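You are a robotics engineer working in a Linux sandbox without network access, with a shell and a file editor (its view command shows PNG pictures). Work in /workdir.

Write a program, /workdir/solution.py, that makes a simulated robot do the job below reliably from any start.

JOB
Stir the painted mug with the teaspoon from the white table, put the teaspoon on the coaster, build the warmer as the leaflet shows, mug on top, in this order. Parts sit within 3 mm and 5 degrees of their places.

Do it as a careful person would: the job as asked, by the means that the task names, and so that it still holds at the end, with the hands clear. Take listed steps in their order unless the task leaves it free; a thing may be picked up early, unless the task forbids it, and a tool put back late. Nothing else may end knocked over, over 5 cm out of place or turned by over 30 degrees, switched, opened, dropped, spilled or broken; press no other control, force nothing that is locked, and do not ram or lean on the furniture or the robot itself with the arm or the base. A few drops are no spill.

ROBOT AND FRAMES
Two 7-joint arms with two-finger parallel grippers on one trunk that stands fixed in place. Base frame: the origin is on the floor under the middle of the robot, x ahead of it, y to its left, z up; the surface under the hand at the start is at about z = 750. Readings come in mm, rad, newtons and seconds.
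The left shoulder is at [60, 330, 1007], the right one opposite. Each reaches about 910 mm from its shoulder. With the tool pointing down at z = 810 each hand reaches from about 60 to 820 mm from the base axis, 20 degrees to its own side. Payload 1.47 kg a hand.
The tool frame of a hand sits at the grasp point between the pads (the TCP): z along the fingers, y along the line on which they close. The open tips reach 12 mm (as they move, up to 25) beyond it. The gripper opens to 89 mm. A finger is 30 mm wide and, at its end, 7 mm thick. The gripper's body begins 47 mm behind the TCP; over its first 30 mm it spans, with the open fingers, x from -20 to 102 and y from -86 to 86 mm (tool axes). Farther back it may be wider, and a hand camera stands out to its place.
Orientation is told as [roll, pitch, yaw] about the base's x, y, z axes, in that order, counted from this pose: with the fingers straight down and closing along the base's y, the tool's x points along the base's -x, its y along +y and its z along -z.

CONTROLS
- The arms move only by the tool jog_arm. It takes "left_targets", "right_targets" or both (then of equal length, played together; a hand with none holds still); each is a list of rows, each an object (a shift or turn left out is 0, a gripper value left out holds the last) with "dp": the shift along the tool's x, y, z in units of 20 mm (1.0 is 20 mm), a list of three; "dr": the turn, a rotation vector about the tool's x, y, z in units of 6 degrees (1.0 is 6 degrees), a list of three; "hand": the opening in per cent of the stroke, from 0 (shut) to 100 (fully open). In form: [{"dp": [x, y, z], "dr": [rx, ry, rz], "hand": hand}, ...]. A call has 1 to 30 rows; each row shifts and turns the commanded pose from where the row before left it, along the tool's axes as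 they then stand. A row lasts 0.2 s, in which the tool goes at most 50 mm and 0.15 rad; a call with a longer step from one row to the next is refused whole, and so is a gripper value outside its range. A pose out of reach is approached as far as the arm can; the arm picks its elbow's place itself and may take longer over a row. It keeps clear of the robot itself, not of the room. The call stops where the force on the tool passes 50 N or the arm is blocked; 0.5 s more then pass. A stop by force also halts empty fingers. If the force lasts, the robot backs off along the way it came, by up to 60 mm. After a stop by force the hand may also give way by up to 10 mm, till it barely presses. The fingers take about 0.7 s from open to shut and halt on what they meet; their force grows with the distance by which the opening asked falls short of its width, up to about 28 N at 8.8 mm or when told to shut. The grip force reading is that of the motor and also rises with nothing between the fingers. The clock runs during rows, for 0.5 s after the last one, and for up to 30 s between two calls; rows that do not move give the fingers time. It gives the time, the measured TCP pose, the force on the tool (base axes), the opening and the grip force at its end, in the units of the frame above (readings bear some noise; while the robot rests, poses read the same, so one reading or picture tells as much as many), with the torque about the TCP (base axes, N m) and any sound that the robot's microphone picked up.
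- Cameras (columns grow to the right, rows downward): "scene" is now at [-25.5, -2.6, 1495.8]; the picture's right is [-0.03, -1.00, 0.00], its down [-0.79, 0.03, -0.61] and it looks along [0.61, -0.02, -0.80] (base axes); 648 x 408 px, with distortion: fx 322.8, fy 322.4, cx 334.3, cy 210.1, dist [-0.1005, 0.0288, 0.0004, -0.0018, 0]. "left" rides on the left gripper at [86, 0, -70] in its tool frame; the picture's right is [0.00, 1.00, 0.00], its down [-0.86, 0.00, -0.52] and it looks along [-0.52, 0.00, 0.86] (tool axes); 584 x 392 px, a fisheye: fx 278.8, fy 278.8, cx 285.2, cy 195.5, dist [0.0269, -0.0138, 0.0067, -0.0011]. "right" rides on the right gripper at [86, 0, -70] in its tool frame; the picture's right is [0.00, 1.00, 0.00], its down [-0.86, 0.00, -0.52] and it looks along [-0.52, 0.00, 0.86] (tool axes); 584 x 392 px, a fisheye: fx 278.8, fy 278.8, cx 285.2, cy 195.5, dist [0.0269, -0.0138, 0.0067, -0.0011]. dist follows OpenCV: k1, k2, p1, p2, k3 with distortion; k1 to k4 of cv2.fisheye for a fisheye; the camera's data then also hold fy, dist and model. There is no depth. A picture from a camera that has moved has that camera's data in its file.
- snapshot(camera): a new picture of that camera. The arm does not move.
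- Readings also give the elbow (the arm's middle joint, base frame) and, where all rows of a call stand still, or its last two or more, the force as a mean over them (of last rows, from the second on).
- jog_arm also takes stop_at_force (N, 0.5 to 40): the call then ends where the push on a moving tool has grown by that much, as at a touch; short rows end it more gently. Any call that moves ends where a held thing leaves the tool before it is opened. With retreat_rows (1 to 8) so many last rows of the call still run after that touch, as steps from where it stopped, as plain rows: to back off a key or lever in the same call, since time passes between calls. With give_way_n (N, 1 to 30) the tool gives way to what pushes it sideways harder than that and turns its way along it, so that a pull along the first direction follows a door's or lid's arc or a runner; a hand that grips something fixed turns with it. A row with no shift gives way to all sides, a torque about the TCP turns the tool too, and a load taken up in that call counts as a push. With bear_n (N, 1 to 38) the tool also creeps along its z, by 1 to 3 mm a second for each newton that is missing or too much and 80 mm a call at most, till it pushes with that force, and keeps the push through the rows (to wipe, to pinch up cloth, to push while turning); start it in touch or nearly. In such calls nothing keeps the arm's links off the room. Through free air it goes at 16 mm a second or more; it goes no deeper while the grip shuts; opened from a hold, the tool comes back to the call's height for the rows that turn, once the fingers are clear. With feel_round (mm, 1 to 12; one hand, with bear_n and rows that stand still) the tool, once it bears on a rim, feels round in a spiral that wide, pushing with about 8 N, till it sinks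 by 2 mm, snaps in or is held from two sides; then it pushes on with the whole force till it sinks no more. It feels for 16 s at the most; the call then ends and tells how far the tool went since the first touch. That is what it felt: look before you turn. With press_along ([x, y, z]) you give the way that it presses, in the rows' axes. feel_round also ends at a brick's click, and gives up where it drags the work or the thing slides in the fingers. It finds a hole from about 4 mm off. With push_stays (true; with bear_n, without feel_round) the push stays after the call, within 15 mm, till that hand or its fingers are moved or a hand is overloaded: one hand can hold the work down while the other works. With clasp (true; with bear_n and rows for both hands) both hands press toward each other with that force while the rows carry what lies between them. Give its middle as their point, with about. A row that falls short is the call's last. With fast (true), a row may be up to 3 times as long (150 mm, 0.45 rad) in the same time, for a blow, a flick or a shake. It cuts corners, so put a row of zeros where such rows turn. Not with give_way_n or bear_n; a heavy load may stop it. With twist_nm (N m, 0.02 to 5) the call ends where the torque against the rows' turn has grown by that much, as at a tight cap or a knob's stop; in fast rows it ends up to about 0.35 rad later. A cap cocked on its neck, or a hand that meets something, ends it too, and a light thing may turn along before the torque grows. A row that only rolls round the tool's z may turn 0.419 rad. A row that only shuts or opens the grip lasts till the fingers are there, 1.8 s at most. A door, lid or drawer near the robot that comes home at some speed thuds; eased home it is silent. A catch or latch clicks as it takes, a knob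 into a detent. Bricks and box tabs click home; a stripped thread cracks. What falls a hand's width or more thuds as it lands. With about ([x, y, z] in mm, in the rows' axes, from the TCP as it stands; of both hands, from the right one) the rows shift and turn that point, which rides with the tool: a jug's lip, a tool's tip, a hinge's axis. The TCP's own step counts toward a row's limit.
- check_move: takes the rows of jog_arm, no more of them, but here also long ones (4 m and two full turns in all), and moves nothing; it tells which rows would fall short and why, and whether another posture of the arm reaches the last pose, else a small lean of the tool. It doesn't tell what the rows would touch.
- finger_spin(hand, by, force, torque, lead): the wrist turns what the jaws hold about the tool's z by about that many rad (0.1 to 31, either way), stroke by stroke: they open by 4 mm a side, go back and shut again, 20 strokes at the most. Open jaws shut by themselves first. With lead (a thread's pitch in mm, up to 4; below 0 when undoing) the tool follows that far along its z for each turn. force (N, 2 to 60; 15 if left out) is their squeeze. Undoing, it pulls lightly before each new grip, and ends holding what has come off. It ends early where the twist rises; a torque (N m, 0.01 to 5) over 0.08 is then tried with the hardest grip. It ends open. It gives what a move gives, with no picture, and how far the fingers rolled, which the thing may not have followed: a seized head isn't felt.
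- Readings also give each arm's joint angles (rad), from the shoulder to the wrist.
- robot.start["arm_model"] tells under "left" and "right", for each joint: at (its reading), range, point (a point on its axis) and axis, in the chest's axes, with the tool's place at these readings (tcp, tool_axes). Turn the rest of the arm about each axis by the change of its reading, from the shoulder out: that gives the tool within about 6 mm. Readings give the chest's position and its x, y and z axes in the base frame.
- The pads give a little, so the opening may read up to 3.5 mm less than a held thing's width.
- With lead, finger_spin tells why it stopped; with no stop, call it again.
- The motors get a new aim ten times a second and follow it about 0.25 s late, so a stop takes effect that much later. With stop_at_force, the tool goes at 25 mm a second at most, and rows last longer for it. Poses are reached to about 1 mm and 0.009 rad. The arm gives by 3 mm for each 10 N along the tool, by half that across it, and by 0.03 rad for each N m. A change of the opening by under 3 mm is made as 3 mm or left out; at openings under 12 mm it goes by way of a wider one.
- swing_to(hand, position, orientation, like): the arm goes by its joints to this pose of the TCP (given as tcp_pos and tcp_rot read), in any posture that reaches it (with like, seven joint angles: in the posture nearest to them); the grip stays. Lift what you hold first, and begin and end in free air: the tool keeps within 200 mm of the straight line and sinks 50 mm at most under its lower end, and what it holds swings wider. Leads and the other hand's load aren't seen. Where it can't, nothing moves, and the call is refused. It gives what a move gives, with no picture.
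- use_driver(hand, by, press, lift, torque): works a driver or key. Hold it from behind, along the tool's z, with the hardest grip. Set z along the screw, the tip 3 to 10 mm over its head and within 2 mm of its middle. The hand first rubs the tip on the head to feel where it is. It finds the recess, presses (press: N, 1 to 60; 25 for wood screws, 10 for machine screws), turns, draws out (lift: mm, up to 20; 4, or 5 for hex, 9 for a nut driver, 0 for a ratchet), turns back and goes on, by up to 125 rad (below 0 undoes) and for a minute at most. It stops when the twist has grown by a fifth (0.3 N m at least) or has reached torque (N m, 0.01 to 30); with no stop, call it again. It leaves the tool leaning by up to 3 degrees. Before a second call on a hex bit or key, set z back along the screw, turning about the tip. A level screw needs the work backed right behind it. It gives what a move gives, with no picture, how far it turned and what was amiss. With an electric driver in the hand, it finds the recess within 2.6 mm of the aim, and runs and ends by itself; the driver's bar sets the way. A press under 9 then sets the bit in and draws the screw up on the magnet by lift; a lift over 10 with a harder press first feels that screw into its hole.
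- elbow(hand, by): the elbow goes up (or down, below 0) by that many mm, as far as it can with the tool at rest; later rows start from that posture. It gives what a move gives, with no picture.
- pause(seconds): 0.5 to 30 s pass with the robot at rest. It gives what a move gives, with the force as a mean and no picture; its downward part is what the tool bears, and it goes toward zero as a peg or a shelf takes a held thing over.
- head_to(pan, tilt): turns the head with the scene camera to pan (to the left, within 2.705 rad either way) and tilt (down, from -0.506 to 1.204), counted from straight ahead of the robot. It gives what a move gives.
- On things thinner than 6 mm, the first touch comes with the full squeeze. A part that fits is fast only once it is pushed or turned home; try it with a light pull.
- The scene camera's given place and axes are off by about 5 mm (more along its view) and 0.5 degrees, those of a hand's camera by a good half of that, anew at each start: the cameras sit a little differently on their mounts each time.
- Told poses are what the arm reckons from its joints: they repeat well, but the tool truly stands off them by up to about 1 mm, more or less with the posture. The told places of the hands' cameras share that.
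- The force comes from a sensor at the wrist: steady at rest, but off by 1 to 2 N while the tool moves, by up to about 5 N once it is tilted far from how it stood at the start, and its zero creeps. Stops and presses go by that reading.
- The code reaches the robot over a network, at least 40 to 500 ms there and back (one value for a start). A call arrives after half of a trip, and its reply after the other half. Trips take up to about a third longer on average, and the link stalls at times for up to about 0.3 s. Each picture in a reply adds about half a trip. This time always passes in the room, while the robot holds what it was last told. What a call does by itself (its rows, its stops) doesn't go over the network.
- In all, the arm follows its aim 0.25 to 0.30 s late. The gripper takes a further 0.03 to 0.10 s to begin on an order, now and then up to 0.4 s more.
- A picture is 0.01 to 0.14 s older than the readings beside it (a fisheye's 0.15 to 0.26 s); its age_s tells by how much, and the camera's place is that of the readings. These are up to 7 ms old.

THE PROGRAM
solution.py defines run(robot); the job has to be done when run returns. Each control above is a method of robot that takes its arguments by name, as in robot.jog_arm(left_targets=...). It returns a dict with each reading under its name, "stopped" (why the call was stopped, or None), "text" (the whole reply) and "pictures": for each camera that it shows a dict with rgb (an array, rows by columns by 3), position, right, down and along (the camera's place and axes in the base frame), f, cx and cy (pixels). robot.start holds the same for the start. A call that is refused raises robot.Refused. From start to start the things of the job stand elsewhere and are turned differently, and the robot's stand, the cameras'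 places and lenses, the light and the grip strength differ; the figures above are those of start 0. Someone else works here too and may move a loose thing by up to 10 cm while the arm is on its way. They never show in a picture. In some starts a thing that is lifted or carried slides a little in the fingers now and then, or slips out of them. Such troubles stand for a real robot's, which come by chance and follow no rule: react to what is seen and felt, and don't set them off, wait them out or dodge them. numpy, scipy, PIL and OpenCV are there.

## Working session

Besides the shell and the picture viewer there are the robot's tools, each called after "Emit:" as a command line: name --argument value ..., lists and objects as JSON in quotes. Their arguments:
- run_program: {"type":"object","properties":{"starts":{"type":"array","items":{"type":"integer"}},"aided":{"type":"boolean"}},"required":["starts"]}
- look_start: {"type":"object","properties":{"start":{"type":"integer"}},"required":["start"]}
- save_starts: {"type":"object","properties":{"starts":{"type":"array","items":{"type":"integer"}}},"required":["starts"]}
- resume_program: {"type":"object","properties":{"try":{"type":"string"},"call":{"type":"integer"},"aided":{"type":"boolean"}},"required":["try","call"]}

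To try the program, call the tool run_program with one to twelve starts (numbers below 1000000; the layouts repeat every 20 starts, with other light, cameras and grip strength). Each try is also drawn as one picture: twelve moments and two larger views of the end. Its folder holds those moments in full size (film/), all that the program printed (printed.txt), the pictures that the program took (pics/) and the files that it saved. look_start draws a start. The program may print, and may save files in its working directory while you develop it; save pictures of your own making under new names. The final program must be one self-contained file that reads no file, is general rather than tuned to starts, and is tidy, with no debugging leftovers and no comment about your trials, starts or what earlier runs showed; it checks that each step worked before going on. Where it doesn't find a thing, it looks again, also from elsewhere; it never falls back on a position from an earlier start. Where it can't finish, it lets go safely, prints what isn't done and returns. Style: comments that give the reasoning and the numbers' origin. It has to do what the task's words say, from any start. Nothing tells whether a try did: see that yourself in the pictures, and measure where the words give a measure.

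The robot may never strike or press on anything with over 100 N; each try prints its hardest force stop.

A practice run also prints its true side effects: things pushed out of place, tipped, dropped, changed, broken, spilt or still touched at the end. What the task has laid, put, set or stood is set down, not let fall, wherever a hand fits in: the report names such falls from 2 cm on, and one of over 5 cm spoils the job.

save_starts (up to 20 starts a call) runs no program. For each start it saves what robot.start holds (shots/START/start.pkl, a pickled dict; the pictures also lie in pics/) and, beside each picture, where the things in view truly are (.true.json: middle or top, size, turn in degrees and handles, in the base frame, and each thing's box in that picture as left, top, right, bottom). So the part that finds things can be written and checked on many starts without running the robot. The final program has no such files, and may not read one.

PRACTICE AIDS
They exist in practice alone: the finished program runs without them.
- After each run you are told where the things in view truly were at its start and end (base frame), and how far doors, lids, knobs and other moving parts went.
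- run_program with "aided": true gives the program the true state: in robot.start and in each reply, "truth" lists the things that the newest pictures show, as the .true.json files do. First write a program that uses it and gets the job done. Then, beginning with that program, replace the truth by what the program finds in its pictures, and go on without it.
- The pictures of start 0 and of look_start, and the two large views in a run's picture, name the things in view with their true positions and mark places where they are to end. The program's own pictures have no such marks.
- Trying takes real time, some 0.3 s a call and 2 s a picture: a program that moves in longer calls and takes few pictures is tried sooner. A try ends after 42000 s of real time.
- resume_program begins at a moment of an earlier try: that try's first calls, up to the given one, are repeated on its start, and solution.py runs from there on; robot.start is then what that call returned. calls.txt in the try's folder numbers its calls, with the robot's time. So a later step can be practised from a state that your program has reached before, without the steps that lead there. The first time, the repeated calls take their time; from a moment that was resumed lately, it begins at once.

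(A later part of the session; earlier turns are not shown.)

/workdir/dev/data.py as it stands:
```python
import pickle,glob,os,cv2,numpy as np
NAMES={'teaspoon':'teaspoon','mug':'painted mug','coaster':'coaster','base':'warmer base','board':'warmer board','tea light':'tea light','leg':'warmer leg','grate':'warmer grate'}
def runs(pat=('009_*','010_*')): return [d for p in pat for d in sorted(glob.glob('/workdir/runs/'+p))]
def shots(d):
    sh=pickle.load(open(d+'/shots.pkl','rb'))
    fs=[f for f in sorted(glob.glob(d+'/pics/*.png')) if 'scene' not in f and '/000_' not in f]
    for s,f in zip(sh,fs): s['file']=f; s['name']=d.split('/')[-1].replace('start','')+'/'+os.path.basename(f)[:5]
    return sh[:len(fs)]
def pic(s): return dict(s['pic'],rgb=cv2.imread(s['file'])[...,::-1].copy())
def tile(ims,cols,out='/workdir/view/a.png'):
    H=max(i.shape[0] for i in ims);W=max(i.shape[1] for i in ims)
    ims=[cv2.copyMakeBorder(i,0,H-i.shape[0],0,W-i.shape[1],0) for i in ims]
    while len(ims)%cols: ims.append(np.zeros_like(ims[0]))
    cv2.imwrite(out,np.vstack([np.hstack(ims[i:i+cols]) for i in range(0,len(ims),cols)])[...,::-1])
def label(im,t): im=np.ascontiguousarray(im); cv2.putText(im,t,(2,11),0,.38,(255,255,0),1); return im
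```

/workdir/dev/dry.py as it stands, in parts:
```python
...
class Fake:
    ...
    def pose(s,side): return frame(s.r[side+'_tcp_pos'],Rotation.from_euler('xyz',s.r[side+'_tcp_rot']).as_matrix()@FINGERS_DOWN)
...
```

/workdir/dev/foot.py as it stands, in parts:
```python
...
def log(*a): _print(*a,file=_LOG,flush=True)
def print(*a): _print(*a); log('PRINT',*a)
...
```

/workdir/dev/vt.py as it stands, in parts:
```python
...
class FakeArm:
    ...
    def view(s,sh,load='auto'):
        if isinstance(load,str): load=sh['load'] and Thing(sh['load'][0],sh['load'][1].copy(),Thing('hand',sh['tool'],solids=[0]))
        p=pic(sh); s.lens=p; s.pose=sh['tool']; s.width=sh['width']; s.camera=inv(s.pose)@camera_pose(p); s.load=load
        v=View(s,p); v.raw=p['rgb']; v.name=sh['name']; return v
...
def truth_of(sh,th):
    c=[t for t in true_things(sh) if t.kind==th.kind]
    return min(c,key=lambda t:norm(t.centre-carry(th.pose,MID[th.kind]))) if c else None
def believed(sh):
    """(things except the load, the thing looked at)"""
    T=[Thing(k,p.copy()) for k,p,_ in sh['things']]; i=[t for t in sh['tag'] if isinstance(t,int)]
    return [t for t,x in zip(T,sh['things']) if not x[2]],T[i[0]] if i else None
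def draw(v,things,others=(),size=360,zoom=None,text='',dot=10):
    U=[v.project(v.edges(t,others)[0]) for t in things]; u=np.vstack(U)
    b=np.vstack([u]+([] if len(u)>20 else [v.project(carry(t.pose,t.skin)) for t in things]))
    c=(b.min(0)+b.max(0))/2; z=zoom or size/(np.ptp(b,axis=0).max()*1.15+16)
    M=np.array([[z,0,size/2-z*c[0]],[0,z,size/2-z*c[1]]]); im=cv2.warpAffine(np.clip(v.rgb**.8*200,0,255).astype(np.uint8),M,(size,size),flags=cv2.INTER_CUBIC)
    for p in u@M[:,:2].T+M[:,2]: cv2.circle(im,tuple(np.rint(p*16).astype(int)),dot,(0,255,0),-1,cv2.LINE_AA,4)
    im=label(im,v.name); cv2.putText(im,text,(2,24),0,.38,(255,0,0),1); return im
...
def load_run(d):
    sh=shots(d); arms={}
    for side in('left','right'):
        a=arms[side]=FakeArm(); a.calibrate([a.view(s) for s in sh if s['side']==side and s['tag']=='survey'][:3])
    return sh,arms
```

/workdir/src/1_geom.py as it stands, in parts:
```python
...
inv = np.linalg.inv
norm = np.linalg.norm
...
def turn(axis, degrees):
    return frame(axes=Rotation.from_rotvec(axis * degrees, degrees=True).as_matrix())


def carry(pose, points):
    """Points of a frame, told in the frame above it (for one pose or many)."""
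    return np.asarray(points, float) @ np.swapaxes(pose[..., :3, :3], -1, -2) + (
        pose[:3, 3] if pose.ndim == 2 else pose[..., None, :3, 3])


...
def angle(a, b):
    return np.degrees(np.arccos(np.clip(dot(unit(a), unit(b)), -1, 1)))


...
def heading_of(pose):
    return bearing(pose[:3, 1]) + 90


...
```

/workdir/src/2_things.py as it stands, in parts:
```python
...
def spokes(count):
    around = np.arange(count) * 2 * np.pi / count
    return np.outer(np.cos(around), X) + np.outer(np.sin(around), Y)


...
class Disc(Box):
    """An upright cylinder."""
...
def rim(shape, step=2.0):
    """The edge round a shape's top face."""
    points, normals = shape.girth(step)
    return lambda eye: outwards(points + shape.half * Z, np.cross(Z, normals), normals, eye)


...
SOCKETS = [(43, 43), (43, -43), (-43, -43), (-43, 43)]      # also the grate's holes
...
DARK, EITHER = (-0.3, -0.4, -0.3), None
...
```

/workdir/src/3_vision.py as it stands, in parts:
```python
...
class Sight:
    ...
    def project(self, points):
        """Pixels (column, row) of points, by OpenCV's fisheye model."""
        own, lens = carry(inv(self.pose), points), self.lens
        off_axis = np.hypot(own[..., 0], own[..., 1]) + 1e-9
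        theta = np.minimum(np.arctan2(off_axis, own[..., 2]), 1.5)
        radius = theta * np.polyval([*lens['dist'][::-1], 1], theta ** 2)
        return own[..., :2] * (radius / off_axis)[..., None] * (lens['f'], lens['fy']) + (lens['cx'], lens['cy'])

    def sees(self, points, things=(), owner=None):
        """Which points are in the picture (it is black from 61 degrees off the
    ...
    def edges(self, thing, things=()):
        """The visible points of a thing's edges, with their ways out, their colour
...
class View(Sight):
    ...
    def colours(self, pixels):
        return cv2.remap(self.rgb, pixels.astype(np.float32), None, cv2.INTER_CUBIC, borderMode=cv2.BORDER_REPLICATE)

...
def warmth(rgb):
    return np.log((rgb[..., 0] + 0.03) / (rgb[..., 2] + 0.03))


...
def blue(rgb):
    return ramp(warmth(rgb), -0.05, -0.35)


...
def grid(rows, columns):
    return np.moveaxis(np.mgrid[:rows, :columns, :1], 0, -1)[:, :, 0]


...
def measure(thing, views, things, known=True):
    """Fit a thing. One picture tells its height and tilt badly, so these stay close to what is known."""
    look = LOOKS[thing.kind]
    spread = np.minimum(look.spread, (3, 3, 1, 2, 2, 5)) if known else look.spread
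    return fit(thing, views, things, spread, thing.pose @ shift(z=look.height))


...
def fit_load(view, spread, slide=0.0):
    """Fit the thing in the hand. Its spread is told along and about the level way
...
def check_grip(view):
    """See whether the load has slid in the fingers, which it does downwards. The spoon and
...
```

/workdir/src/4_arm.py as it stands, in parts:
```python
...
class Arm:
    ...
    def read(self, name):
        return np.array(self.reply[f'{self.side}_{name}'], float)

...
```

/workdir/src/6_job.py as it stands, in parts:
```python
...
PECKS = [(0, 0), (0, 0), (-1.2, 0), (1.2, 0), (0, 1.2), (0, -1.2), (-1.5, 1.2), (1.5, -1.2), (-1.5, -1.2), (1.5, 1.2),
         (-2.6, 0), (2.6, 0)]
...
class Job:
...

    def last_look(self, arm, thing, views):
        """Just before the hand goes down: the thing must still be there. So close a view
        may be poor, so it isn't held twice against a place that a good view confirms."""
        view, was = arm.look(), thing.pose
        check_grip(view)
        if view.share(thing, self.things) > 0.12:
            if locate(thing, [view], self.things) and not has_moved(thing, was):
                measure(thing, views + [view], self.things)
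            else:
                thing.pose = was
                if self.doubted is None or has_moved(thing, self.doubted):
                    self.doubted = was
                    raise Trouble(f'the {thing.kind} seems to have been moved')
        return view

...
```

View /workdir/runs/016_start114/film.png

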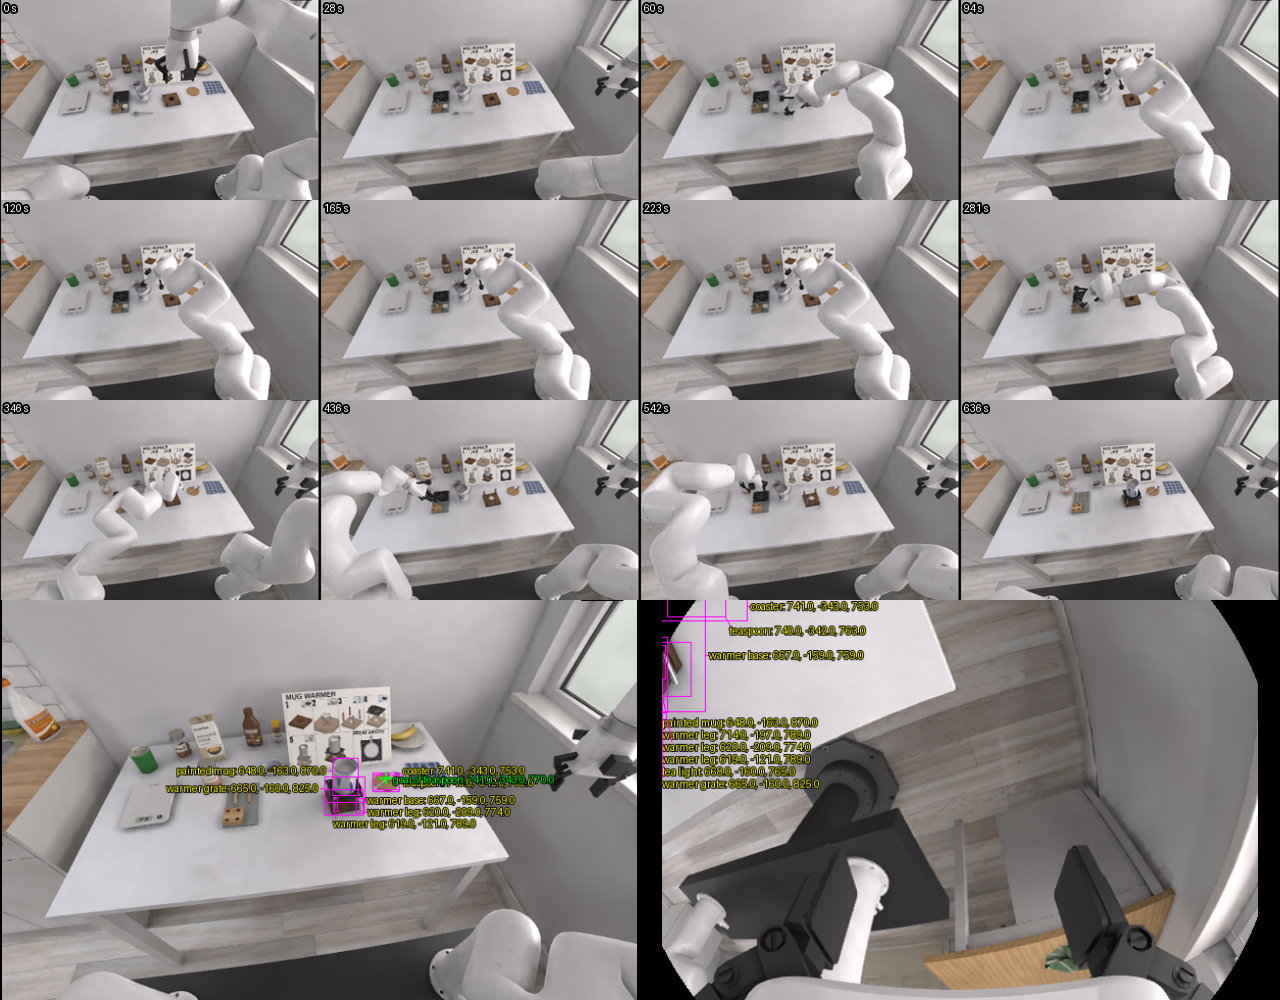

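```bash
cd /workdir && cat > /tmp/e6.py <<'E'
exec(open('/workdir/dev/vt.py').read())
ims=[]
for d,lo,hi in(('016_start114',229,247),('016_start100',0,999),('016_start102',0,999)):
    sh,arms=load_run('/workdir/runs/'+d); n=0
    for s in sh:
        if s['tag']=='survey' or s['tag'][0]!='last_look' or 'put' not in s['tag'] or s['load'][0]!='leg' or not lo<s['n']<hi: continue
        T,b=believed(s); v=arms[s['side']].view(s); th=v.load; measure(b,[v],T); P=th.pose
        sc,th.pose=fit_load(v,(1.2,.4,.3,1,2,0)); df=carry(turn(Z,-heading_of(s['tool'])),th.place-P[:3,3])
        c=v.project(P[:3,3][None])[0]; z=3.6; S=180; M=np.array([[z,0,S/2-z*c[0]],[0,z,S/2-z*c[1]]]); im=cv2.warpAffine(np.clip(v.rgb**.6*230,0,255).astype(np.uint8),M,(S,S),flags=cv2.INTER_CUBIC)
        for p in v.project(v.edges(th)[0])[::2]@M[:,:2].T+M[:,2]: cv2.circle(im,tuple(np.rint(p*16).astype(int)),6,(0,255,0),-1,cv2.LINE_AA,4)
        ims.append(label(im,'%s t%d %.2f %s'%(s['name'][4:11],90-angle(s['tool'][:3,0],Z),sc,df[0].round(1))))
tile(ims[:35],7)
E
python3 /tmp/e6.py
```

```text
(no output)
```

View /workdir/view/a.png

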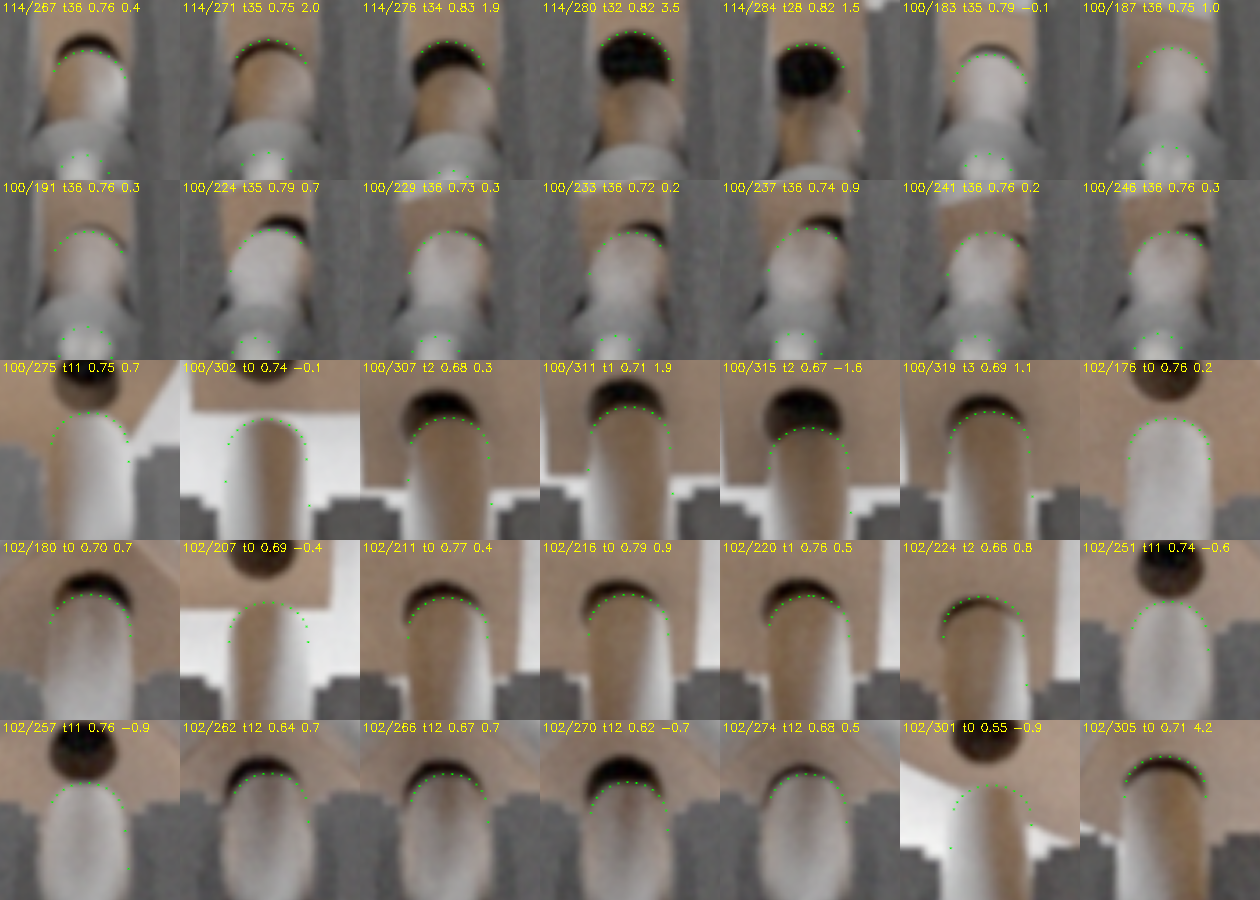

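```bash
cd /workdir; cat > /tmp/e7.py <<'E'
exec(open('/workdir/dev/vt.py').read())
import re
for d in runs(['016_*']):
    sh,arms=load_run(d); L=open(d+'/log.txt').read().split('\n'); calls={int(l.split()[1]):l for l in L if l.startswith('   .') and ' h ' in l}; k=0; prev=None; out=''
    for s in sh:
        if s['tag']=='survey' or s['tag'][0]!='last_look' or 'put' not in s['tag'] or s['load'][0] not in('leg','tea light'): k=0; continue
        T,b=believed(s); v=arms[s['side']].view(s); th=v.load; measure(b,[v],T); check_grip(v); sc,th.pose=fit_load(v,(1.2,.4,.3,1,2,0)); H=turn(Z,-heading_of(s['tool']))
        so=min(carry(b.pose,[(*x,18) for x in SOCKETS+[(0,0)]]),key=lambda p:norm(p-th.place))
        pos=lambda n:np.array(re.search(r'\[([^]]*)\] h',calls[n])[1].split(),float)
        e=lambda n:(carry(H,th.place+pos(n)-s['tool'][:3,3]-so)[:2]-PECKS[k])
        if k==0: out+='\n '+d[-3:]+th.kind[:3]
        if sys.argv[1:] and d[-3:] in sys.argv[1:]: out+=' (%.1f %.1f>%.1f %.1f)'%(*e(s['n']+1),*e(s['n']+2))
        k+=1
    if d[-3:] in sys.argv[1:]: print(out)
E
python3 /tmp/e7.py 100 102 103 107 112 101
```

```text
 100tea (0.2 0.8>0.5 0.9) (0.8 1.2>0.5 1.3) (0.4 1.0>1.3 1.9)
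 100leg (2.2 -0.7>1.8 -0.8) (1.7 -0.4>1.5 -1.0) (1.3 -0.0>1.3 -0.2)
 100leg (0.7 1.2>0.6 0.4) (0.4 1.8>0.5 1.7) (0.1 1.6>0.4 1.9) (0.7 1.7>1.0 1.7) (0.8 1.6>0.7 1.6) (0.2 1.6>0.2 1.2)
 100leg (-0.7 -1.2>0.5 -0.8)
 100leg (-4.5 -1.3>-4.1 -1.7) (0.1 -1.7>0.8 -0.4) (-1.8 -1.3>-1.0 -1.6) (-0.7 -0.7>-1.0 -1.0) (-1.4 -1.6>-0.9 -1.9)

 101tea (1.9 -1.0>2.1 -0.9)
 101leg (0.3 -0.9>-0.2 -1.3)
 101leg (0.1 1.7>-0.0 1.4) (-0.7 1.9>-0.8 1.4)
 101leg (-0.7 0.2>-0.4 0.5)
 101leg (1.1 -0.3>0.3 -0.3) (0.7 -0.2>0.2 -0.2) (-0.1 -0.7>0.3 -0.6)Traceback (most recent call last):
  File "/tmp/e7.py", line 12, in <module>
    if sys.argv[1:] and d[-3:] in sys.argv[1:]: out+=' (%.1f %.1f>%.1f %.1f)'%(*e(s['n']+1),*e(s['n']+2))
                                                                                ~^^^^^^^^^^
  File "/tmp/e7.py", line 10, in <lambda>
    e=lambda n:(carry(H,th.place+pos(n)-s['tool'][:3,3]-so)[:2]-PECKS[k])
                                 ~~~^^^
  File "/tmp/e7.py", line 9, in <lambda>
    pos=lambda n:np.array(re.search(r'\[([^]]*)\] h',calls[n])[1].split(),float)
                                                     ~~~~~^^^
KeyError: 216
```

```bash
cd /workdir && cat > dev/M <<'E'
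#!/bin/bash
# compact log without joints, times and snaps
/workdir/dev/L $1 $2 | sed 's/ j \[[^]]*\]//; s/ \. \([0-9]*\) [0-9]* [0-9.]* / \1 /; s/first [0-9.]* best //; s/ F \[[^]]*\]//' | grep -v ' snap '
E
chmod +x dev/M; dev/M 016 102 | grep -B9 -A22 'SLID leg 0.50' | cut -c1-120; echo; dev/M 016 104 | grep -A8 'SLID' | cut -c1-120; echo; dev/M 016 102 | grep -B4 -A1 'PRINT' | cut -c1-120
```

```text
 263 l 6 [471.1 13.2 825.2] h 39 t 1 w 11.9
 264 l 14 [470.8 12.6 819.8] h 39 t 1 w 11.9 @8 touch
 265 l 3 [471.8 13.3 826.8] h 39 t 1 w 11.9
grip leg 0.64 0.62 [0. 0. 0.] 0.0 ERR [-1.4 -1.9 2.6] tilt 0/1
LOC base 0.81 share 0.43 [518.2 -23.9 750.9] moved 0.8 0.1 err [-0.8 0.1 0.9] tilt 0/0 dyaw 0.7
aim 0.75 [4. 0.4 -0.2] 1.4
 267 l 2 [469.8 11.8 824.5] h 39 t -1 w 11.9
 268 l 14 [469.9 11.4 821.1] h 39 t -1 w 11.9 @7 touch
 269 l 2 [469.7 11.5 826.5] h 39 t -1 w 11.9
SLID leg 0.50 0.66 [-0.1 0.1 -5.3] 0.1 ERR [1.5 1.2 -4.] tilt 0/1
LOC base 0.82 share 0.43 [518.3 -24. 750.9] moved 0.3 0.0 err [-0.7 -0. 0.9] tilt 0/0 dyaw 0.7
aim 0.68 [-0.1 0.1 -0.] 0.3
 271 l 2 [468.3 10.4 830.1] h 39 t 0 w 11.9
 272 l 14 [468.5 9.9 821.1] h 39 t 0 w 11.9 @10 touch
 273 l 4 [469. 10.7 831.2] h 39 t 0 w 11.9
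SLID leg 0.42 0.64 [-0.5 0.1 -11.5] 0.4 ERR [0.9 1.6 -10.5] tilt 0/1
LOC base 0.81 share 0.46 [518.3 -24.4 750.6] moved 0.5 0.1 err [-0.7 -0.4 0.6] tilt 0/0 dyaw 0.6
aim 0.64 [-0.1 0.1 -0.] 0.4
 275 l 3 [470.3 11.7 836.4] h 39 t 0 w 11.9
 276 l 14 [470.4 11.8 820.1] h 39 t 0 w 11.9 @14 touch
 277 l 1 [470.7 11. 820.1] h 39 t 0 w 25.5
 278 l 4 [470.2 11.5 860.1] h 39 t 0 w 25.5
 279 l 1 [470.3 11.5 860.2] h 39 t 0 w 88.4
PUT leg 4
 281 l 6 [402.7 -41.7 880.8] h 39 t 0 w 88.4
LOC base 0.96 share 0.26 [517.9 -24.8 750.3] moved 0.5 0.2 err [-1.1 -0.8 0.3] tilt 0/0 dyaw 0.4
LOC leg 0.89 share 1.00 [469.6 11.3 754.4] moved 0.5 0.0 err [-0.4 -0.7 0.4] tilt 0/0
PLAN grate left 0 12
 284 l 16 [569.3 304.2 878.5] h 0 t 12 w 88.4
LOC board 0.83 share 0.83 [578.7 304. 750.3] moved 0.9 0.1 err [-1.3 0. 0.3] tilt 0/0 dyaw 0.3
LOC grate 0.77 share 1.00 [624. 304.1 766.3] moved 0.3 0.4 err [-1.1 -0.9 0.3] tilt 0/0 dyaw -0.0
 286 l 1 [569.2 304.1 878.6] h 0 t 12 w 18.0

SLID leg 0.63 0.74 [-0.1 -0. -10.6] 0.3 ERR [0.6 -0.3 -8.2] tilt 0/0
LOC base 0.89 share 0.27 [640.8 -177.2 750.3] moved 0.6 0.1 err [1.8 -0.2 0.3] tilt 0/0 dyaw -0.6
aim 0.75 [0.1 0.1 0.1] 1.3
 142 r 4 [694. -199.8 836.9] h -39 t 34 w 12.0
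 143 r 14 [694.4 -199.8 823.7] h -39 t 34 w 12.0 @14 touch
 144 r 1 [694.5 -199.8 823.8] h -39 t 34 w 25.9
 145 r 5 [693.8 -199.3 874.] h -39 t 34 w 25.9
 146 r 1 [694. -199.1 874.] h -39 t 34 w 88.3
PUT leg 1
--
SLID leg 0.29 0.84 [-0.4 -1.8 -12.] 1.3 ERR [0.5 2.8 2.9] tilt 13/12
LOC base 0.88 share 0.80 [639.4 -176.2 750.1] moved 1.5 0.0 err [0.4 0.8 0.1] tilt 0/0 dyaw -0.4
 165 r 8 [662.5 -123.1 861.] h 67 t 13 w 12.0
grip leg 0.76 0.73 [0. -0. 0.] 0.0 ERR [1.4 2.1 3.] tilt 0/1
LOC base 0.68 share 0.59 [639.9 -176.6 750.] moved 0.6 0.0 err [0.9 0.4 -0.] tilt 0/0 dyaw -0.3
aim 0.77 [0.3 0.2 -0.] 0.1
 167 r 6 [662.7 -123. 839.4] h 66 t 14 w 12.0
 168 r 14 [663.5 -122.3 824.1] h 66 t 14 w 12.0 @14 touch
 169 r 1 [663.6 -123.1 824.2] h 66 t 14 w 25.9

LOC base 0.95 share 0.72 [517.4 -24.4 749.4] moved 0.9 0.1 err [-1.6 -0.4 -0.6] tilt 0/0 dyaw -0.5
 214 l 11 [553. 23.5 846.6] h 53 t 12 w 11.9
grip leg 0.72 0.62 [0. 0. 0.] 0.0 err [-0.4 -0.9 0.6] tilt 0/0
MISS base 0.59 share 0.40 [517.4 -24.4 749.4] moved 0.0 0.0 err [-1.6 -0.4 -0.6] tilt 0/0 dyaw -0.5
PRINT the base seems to have been moved; trying again
 217 l 13 [524.3 -117.2 849.8] h 39 t 12 w 11.9
--
 331 l 6 [472.2 10.2 1023.7] h -36 t 12 w 88.7
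MISS base 0.00 share 0.00 [517.4 -23.2 750.3] moved 0.0 0.0 err [-1.6 0.8 0.3] tilt 0/0 dyaw -0.0
LOC grate 0.77 share 0.29 [517.4 -24. 815.8] moved 0.6 0.2 err [-1.7 0.1 -0.2] tilt 1/0 dyaw -0.5
LOC mug 0.88 share 1.00 [519.7 -25.4 819.] moved 2.7 0.4 err [-0.6 -0.3 0.7] tilt 1/0 dyaw -0.2
PRINT the mug does not sit right; trying again
PLAN mug left 9 1
```

```bash
cd /workdir && dev/M 016 105 | sed -n '/^PLAN/,$p' | head -52 | cut -c1-130
```

```text
PLAN teaspoon right 15 13
 24 r 14 [632.8 -394.2 858.6] h 15 t 12 w 88.8
LOC teaspoon 0.71 share 1.00 [685.4 -379.8 750.6] moved 1.9 0.4 err [-1.7 0.2 0.6] tilt 1/0 dyaw -0.3
 26 r 1 [632.8 -394.1 858.8] h 15 t 12 w 28.1
 28 r 6 [659.7 -386.6 799.6] h 15 t 13 w 28.1
LOC teaspoon 0.73 share 1.00 [685.8 -379.6 751.2] moved 0.7 0.5 err [-1.3 0.3 1.2] tilt 2/0 dyaw -0.2
 30 r 1 [659.8 -386.8 795.7] h 15 t 14 w 28.1
 31 r 4 [659.7 -387.2 782.9] h 15 t 14 w 28.1
 32 r 9 [659.8 -386.3 777.6] h 15 t 14 w 28.1 @8 touch
 33 r 1 [659.8 -386.3 777.7] h 15 t 14 w 28.1
 34 r 1 [659.9 -386.7 777.8] h 15 t 14 w 8.1
 35 r 5 [660.3 -386.1 800.3] h 15 t 14 w 0.0 @5 the held thing left the tool
PRINT the teaspoon slipped out of the fingers; trying again
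 36 r 1 [660.3 -386.1 800.3] h 15 t 14 w 14.0
 37 r 3 [659.8 -385.9 830.7] h 15 t 14 w 14.0
 38 r 1 [660. -386.6 830.1] h 15 t 14 w 88.8
PLAN teaspoon right 15 14
 40 r 5 [632.1 -393.3 882.3] h 15 t 12 w 88.8
LOC teaspoon 0.67 share 1.00 [684. -385.5 773.7] moved 6.6 1.5 ERR [-3.2 -0.6 23.7] tilt 2/18 dyaw -1.8
PLAN teaspoon right 13 14
 43 r 4 [630.2 -397.5 882.3] h 13 t 12 w 88.8
LOC teaspoon 0.63 share 1.00 [680.5 -386.4 773.2] moved 3.7 3.0 ERR [-6.6 -1.5 23.2] tilt 1/18 dyaw 1.1
 45 r 1 [630.2 -397.5 882.2] h 13 t 12 w 28.3
 47 r 5 [655.5 -393.3 823.4] h 16 t 13 w 28.3
LOC teaspoon 0.49 share 1.00 [681.3 -386.2 773.2] moved 0.8 2.3 ERR [-5.9 -1.2 23.2] tilt 1/18 dyaw -1.1
 49 r 1 [656. -392.3 819.2] h 15 t 13 w 28.3
 50 r 4 [655.8 -393.1 804.2] h 15 t 13 w 28.3
 51 r 9 [656.6 -392.1 795.1] h 15 t 13 w 28.3
 52 r 1 [656.6 -392.4 796.3] h 15 t 13 w 28.3
 53 r 1 [656.6 -392.3 796.3] h 15 t 13 w 0.0
PRINT the fingers missed the teaspoon; trying again
 54 r 1 [656.6 -392.3 796.3] h 15 t 13 w 14.0
 55 r 4 [656.7 -392.3 835.9] h 15 t 13 w 14.0
 56 r 1 [656.6 -392.7 836.1] h 15 t 13 w 88.8
PLAN teaspoon right 15 13
 58 r 5 [627.7 -400.2 881.3] h 15 t 12 w 88.8
LOC teaspoon 0.64 share 1.00 [681.8 -385.7 772.1] moved 0.8 1.3 ERR [-5.2 -0.7 22.1] tilt 0/18 dyaw 1.3
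 60 r 1 [627.8 -400.3 881.3] h 15 t 12 w 27.6
 62 r 5 [657.8 -392.4 820.1] h 16 t 12 w 27.6
LOC teaspoon 0.47 share 1.00 [681.8 -386.1 771.9] moved 0.5 2.2 ERR [-5.2 -1.2 21.9] tilt 0/18 dyaw -0.9
 64 r 1 [658. -392.6 815.9] h 15 t 11 w 27.6
 65 r 4 [657.9 -391.6 804.4] h 15 t 11 w 27.6
 66 r 9 [658.1 -392.1 794.4] h 15 t 11 w 27.6
 67 r 1 [658. -392.1 794.6] h 15 t 11 w 27.6
 68 r 1 [658. -392.1 794.6] h 15 t 11 w 0.0
PRINT the fingers missed the teaspoon; trying again
 69 r 1 [658. -392.1 794.6] h 15 t 11 w 14.0
 70 r 4 [657.5 -392.2 834.8] h 16 t 11 w 14.0
 71 r 1 [657.4 -392.5 834.9] h 15 t 11 w 88.8
PLAN teaspoon right 15 11
 73 r 5 [628.9 -400.2 880.3] h 15 t 12 w 88.8
LOC teaspoon 0.64 share 1.00 [681.2 -386.2 770.8] moved 0.9 1.2 ERR [-5.7 -1.1 20.8] tilt 1/18 dyaw 1.6
```

```bash
cd /workdir && cat > /tmp/e8.py <<'E'
exec(open('/workdir/dev/vt.py').read())
ims=[]
for d,p,lo in(('016_start104',(578,73,793),190),('016_start114',(620,-209,774),268)):
    sh,arms=load_run('/workdir/runs/'+d); n=0
    for s in sh:
        if s['n']<lo: continue
        v=arms[s['side']].view(s)
        if not v.sees(np.array([p],float))[0] or norm(v.pose[:3,3]-p)>330 or n>=6: continue
        n+=1; c=v.project(np.array([p],float))[0]; z=1.4; S=230; M=np.array([[z,0,S/2-z*c[0]],[0,z,S/2-z*c[1]]]); ims.append(label(cv2.warpAffine(v.raw,M,(S,S),flags=cv2.INTER_CUBIC),s['name']))
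for d,ns in(('016_start102',(215,266)),('016_start104',(166,))):
    sh,arms=load_run('/workdir/runs/'+d)
    for s in sh:
        if s['n'] in ns: T,b=believed(s); v=arms[s['side']].view(s); sc=measure(b,[v],T); ims.append(draw(v,[b],T,size=230,text='%.2f'%sc,dot=6))
ims.append(cv2.resize(cv2.imread('/workdir/runs/006_start0/pics/072_left.png')[:,100:492,::-1],(230,230)))
tile(ims,6)
E
python3 /tmp/e8.py
```

```text
(no output)
```

View /workdir/view/a.png

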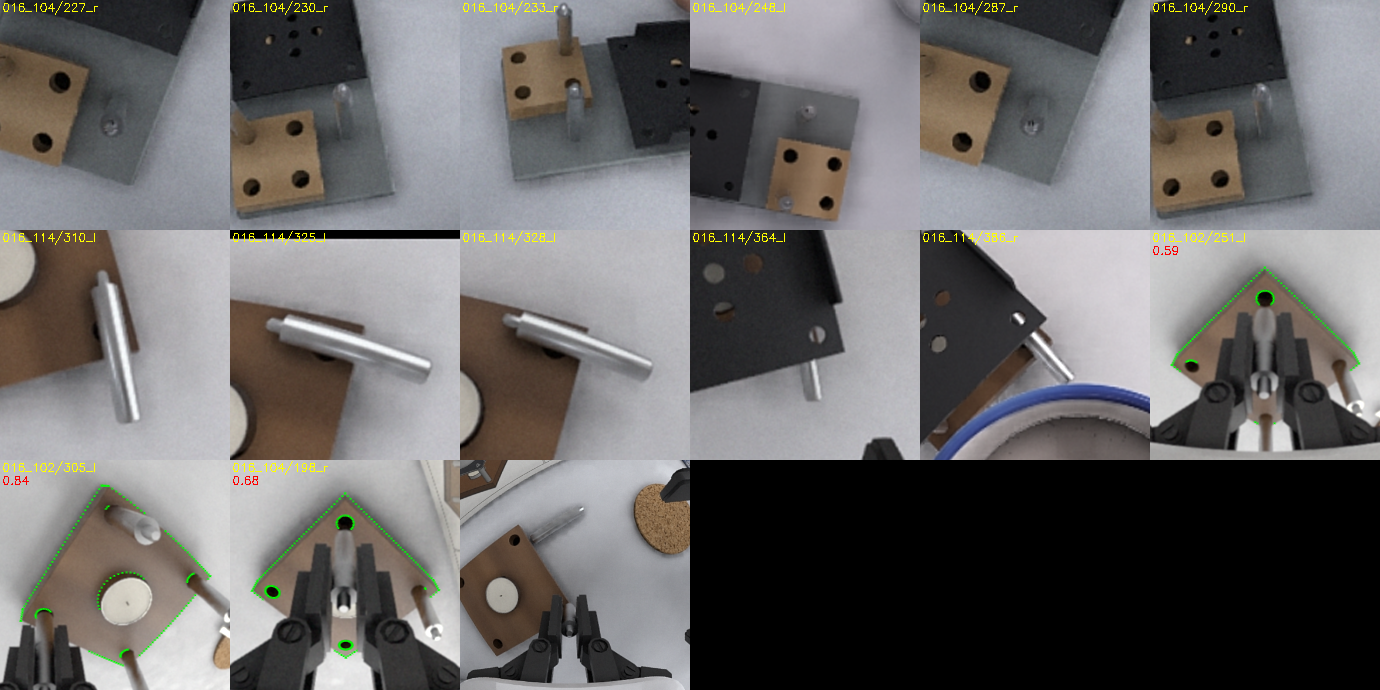

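```bash
cd /workdir
cat > /tmp/e9.py <<'E'
exec(open('/workdir/dev/vt.py').read())
ims=[]; E=[]
for d in runs(['016_*']):
    sh,arms=load_run(d)
    for s in sh:
        if s['tag']=='survey' or s['tag'][0]!='inspect': continue
        T,t=believed(s)
        if t.kind!='mug': continue
        v=arms[s['side']].view(s); measure(t,[v],T); tr=truth_of(s,t); E.append(carry(inv(tr.pose),t.place))
        if d[-3:] in('100','103','107','112') and ('stir' in s['tag'] or 'take' not in s['tag']):
            spots = carry(t.pose, np.vstack([radius * spokes(3 * radius) for radius in range(1, 28, 2)]) + 75 * Z); w=warmth(v.colours(v.project(spots)[None])[0])
            t.edges=[(rim(Disc(37,(0,75)),6),DARK)]; ims.append(draw(v,[t],size=200,dot=1,text='%.3f %.3f'%(np.median(w),np.percentile(w,98)-np.median(w))))
print(np.mean(E,0),np.std(E,0),[t['size'] for t in s['truth'] if 'mug' in t['name']])
tile(ims,5)
E
python3 /tmp/e9.py
```

```text
[0.47 0.44 0.63] [0.87 0.63 0.5 ] [[118.0, 81.0, 103.0]]
```

View /workdir/view/a.png

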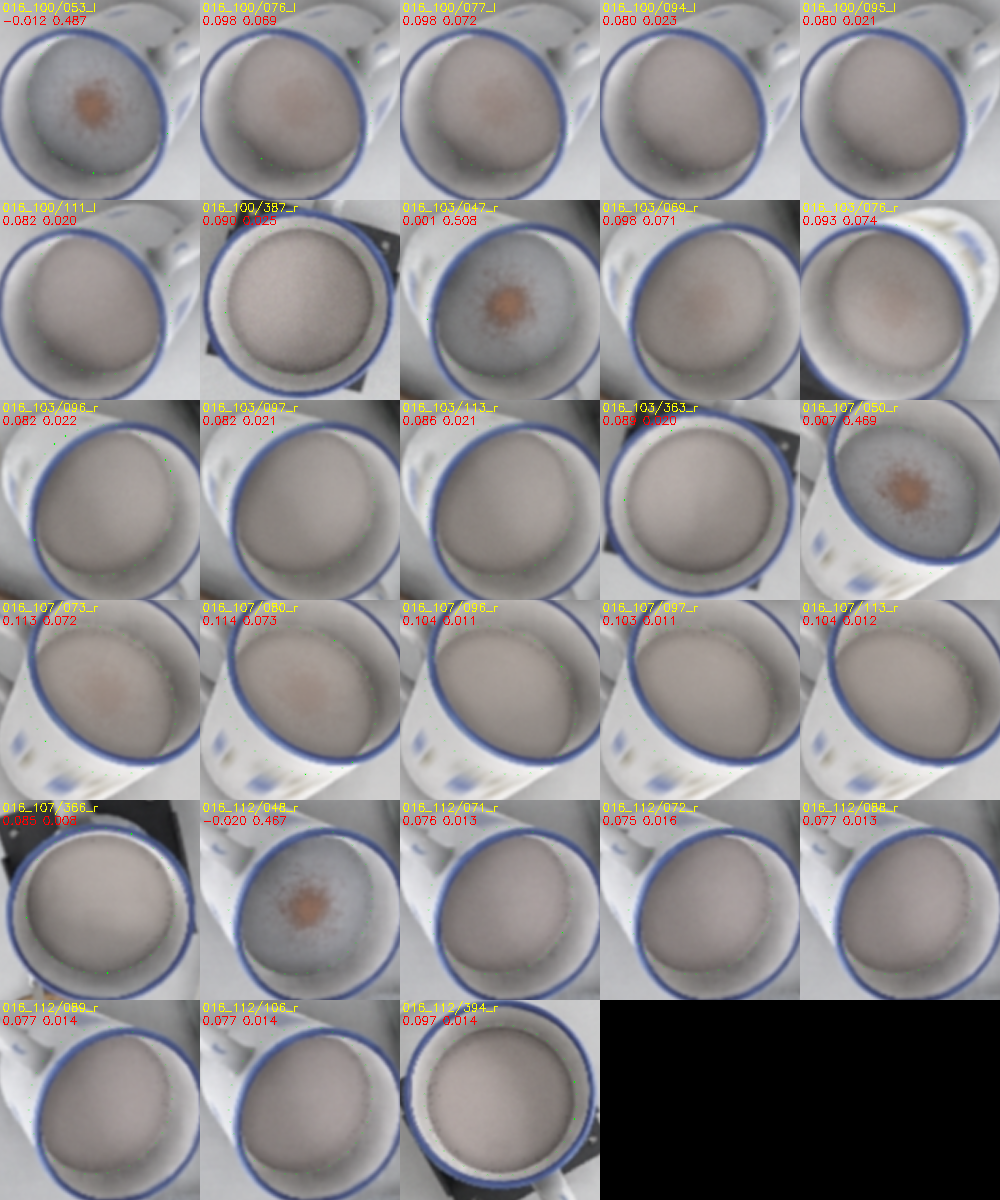

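```bash
cd /workdir; cat > /tmp/e10.py <<'E'
exec(open('/workdir/dev/vt.py').read())
ims=[]
for d in runs(['016_*']):
    sh,arms=load_run(d)
    for s in sh:
        if s['tag']=='survey' or s['tag'][0]!='inspect' or 'take' not in s['tag']: continue
        T,t=believed(s)
        if t.kind!='mug': continue
        v=arms[s['side']].view(s); b=[t for t in T if t.kind=='board'][0]
        P=carry(b.pose,((grid(260,440)[...,[1,0,2]]-(220,130,0))/2+(0,0,16)).reshape(-1,3))
        if v.sees(P).mean()<.9: continue
        im=cv2.remap(v.raw,v.project(P).reshape(260,440,2).astype(np.float32),None,cv2.INTER_CUBIC); im[130-120::40,::4]=0; im[::4,20::40]=0; ims.append(label(im,s['name']))
tile(ims[:3],3)
E
python3 /tmp/e10.py
```

```text
(no output)
```

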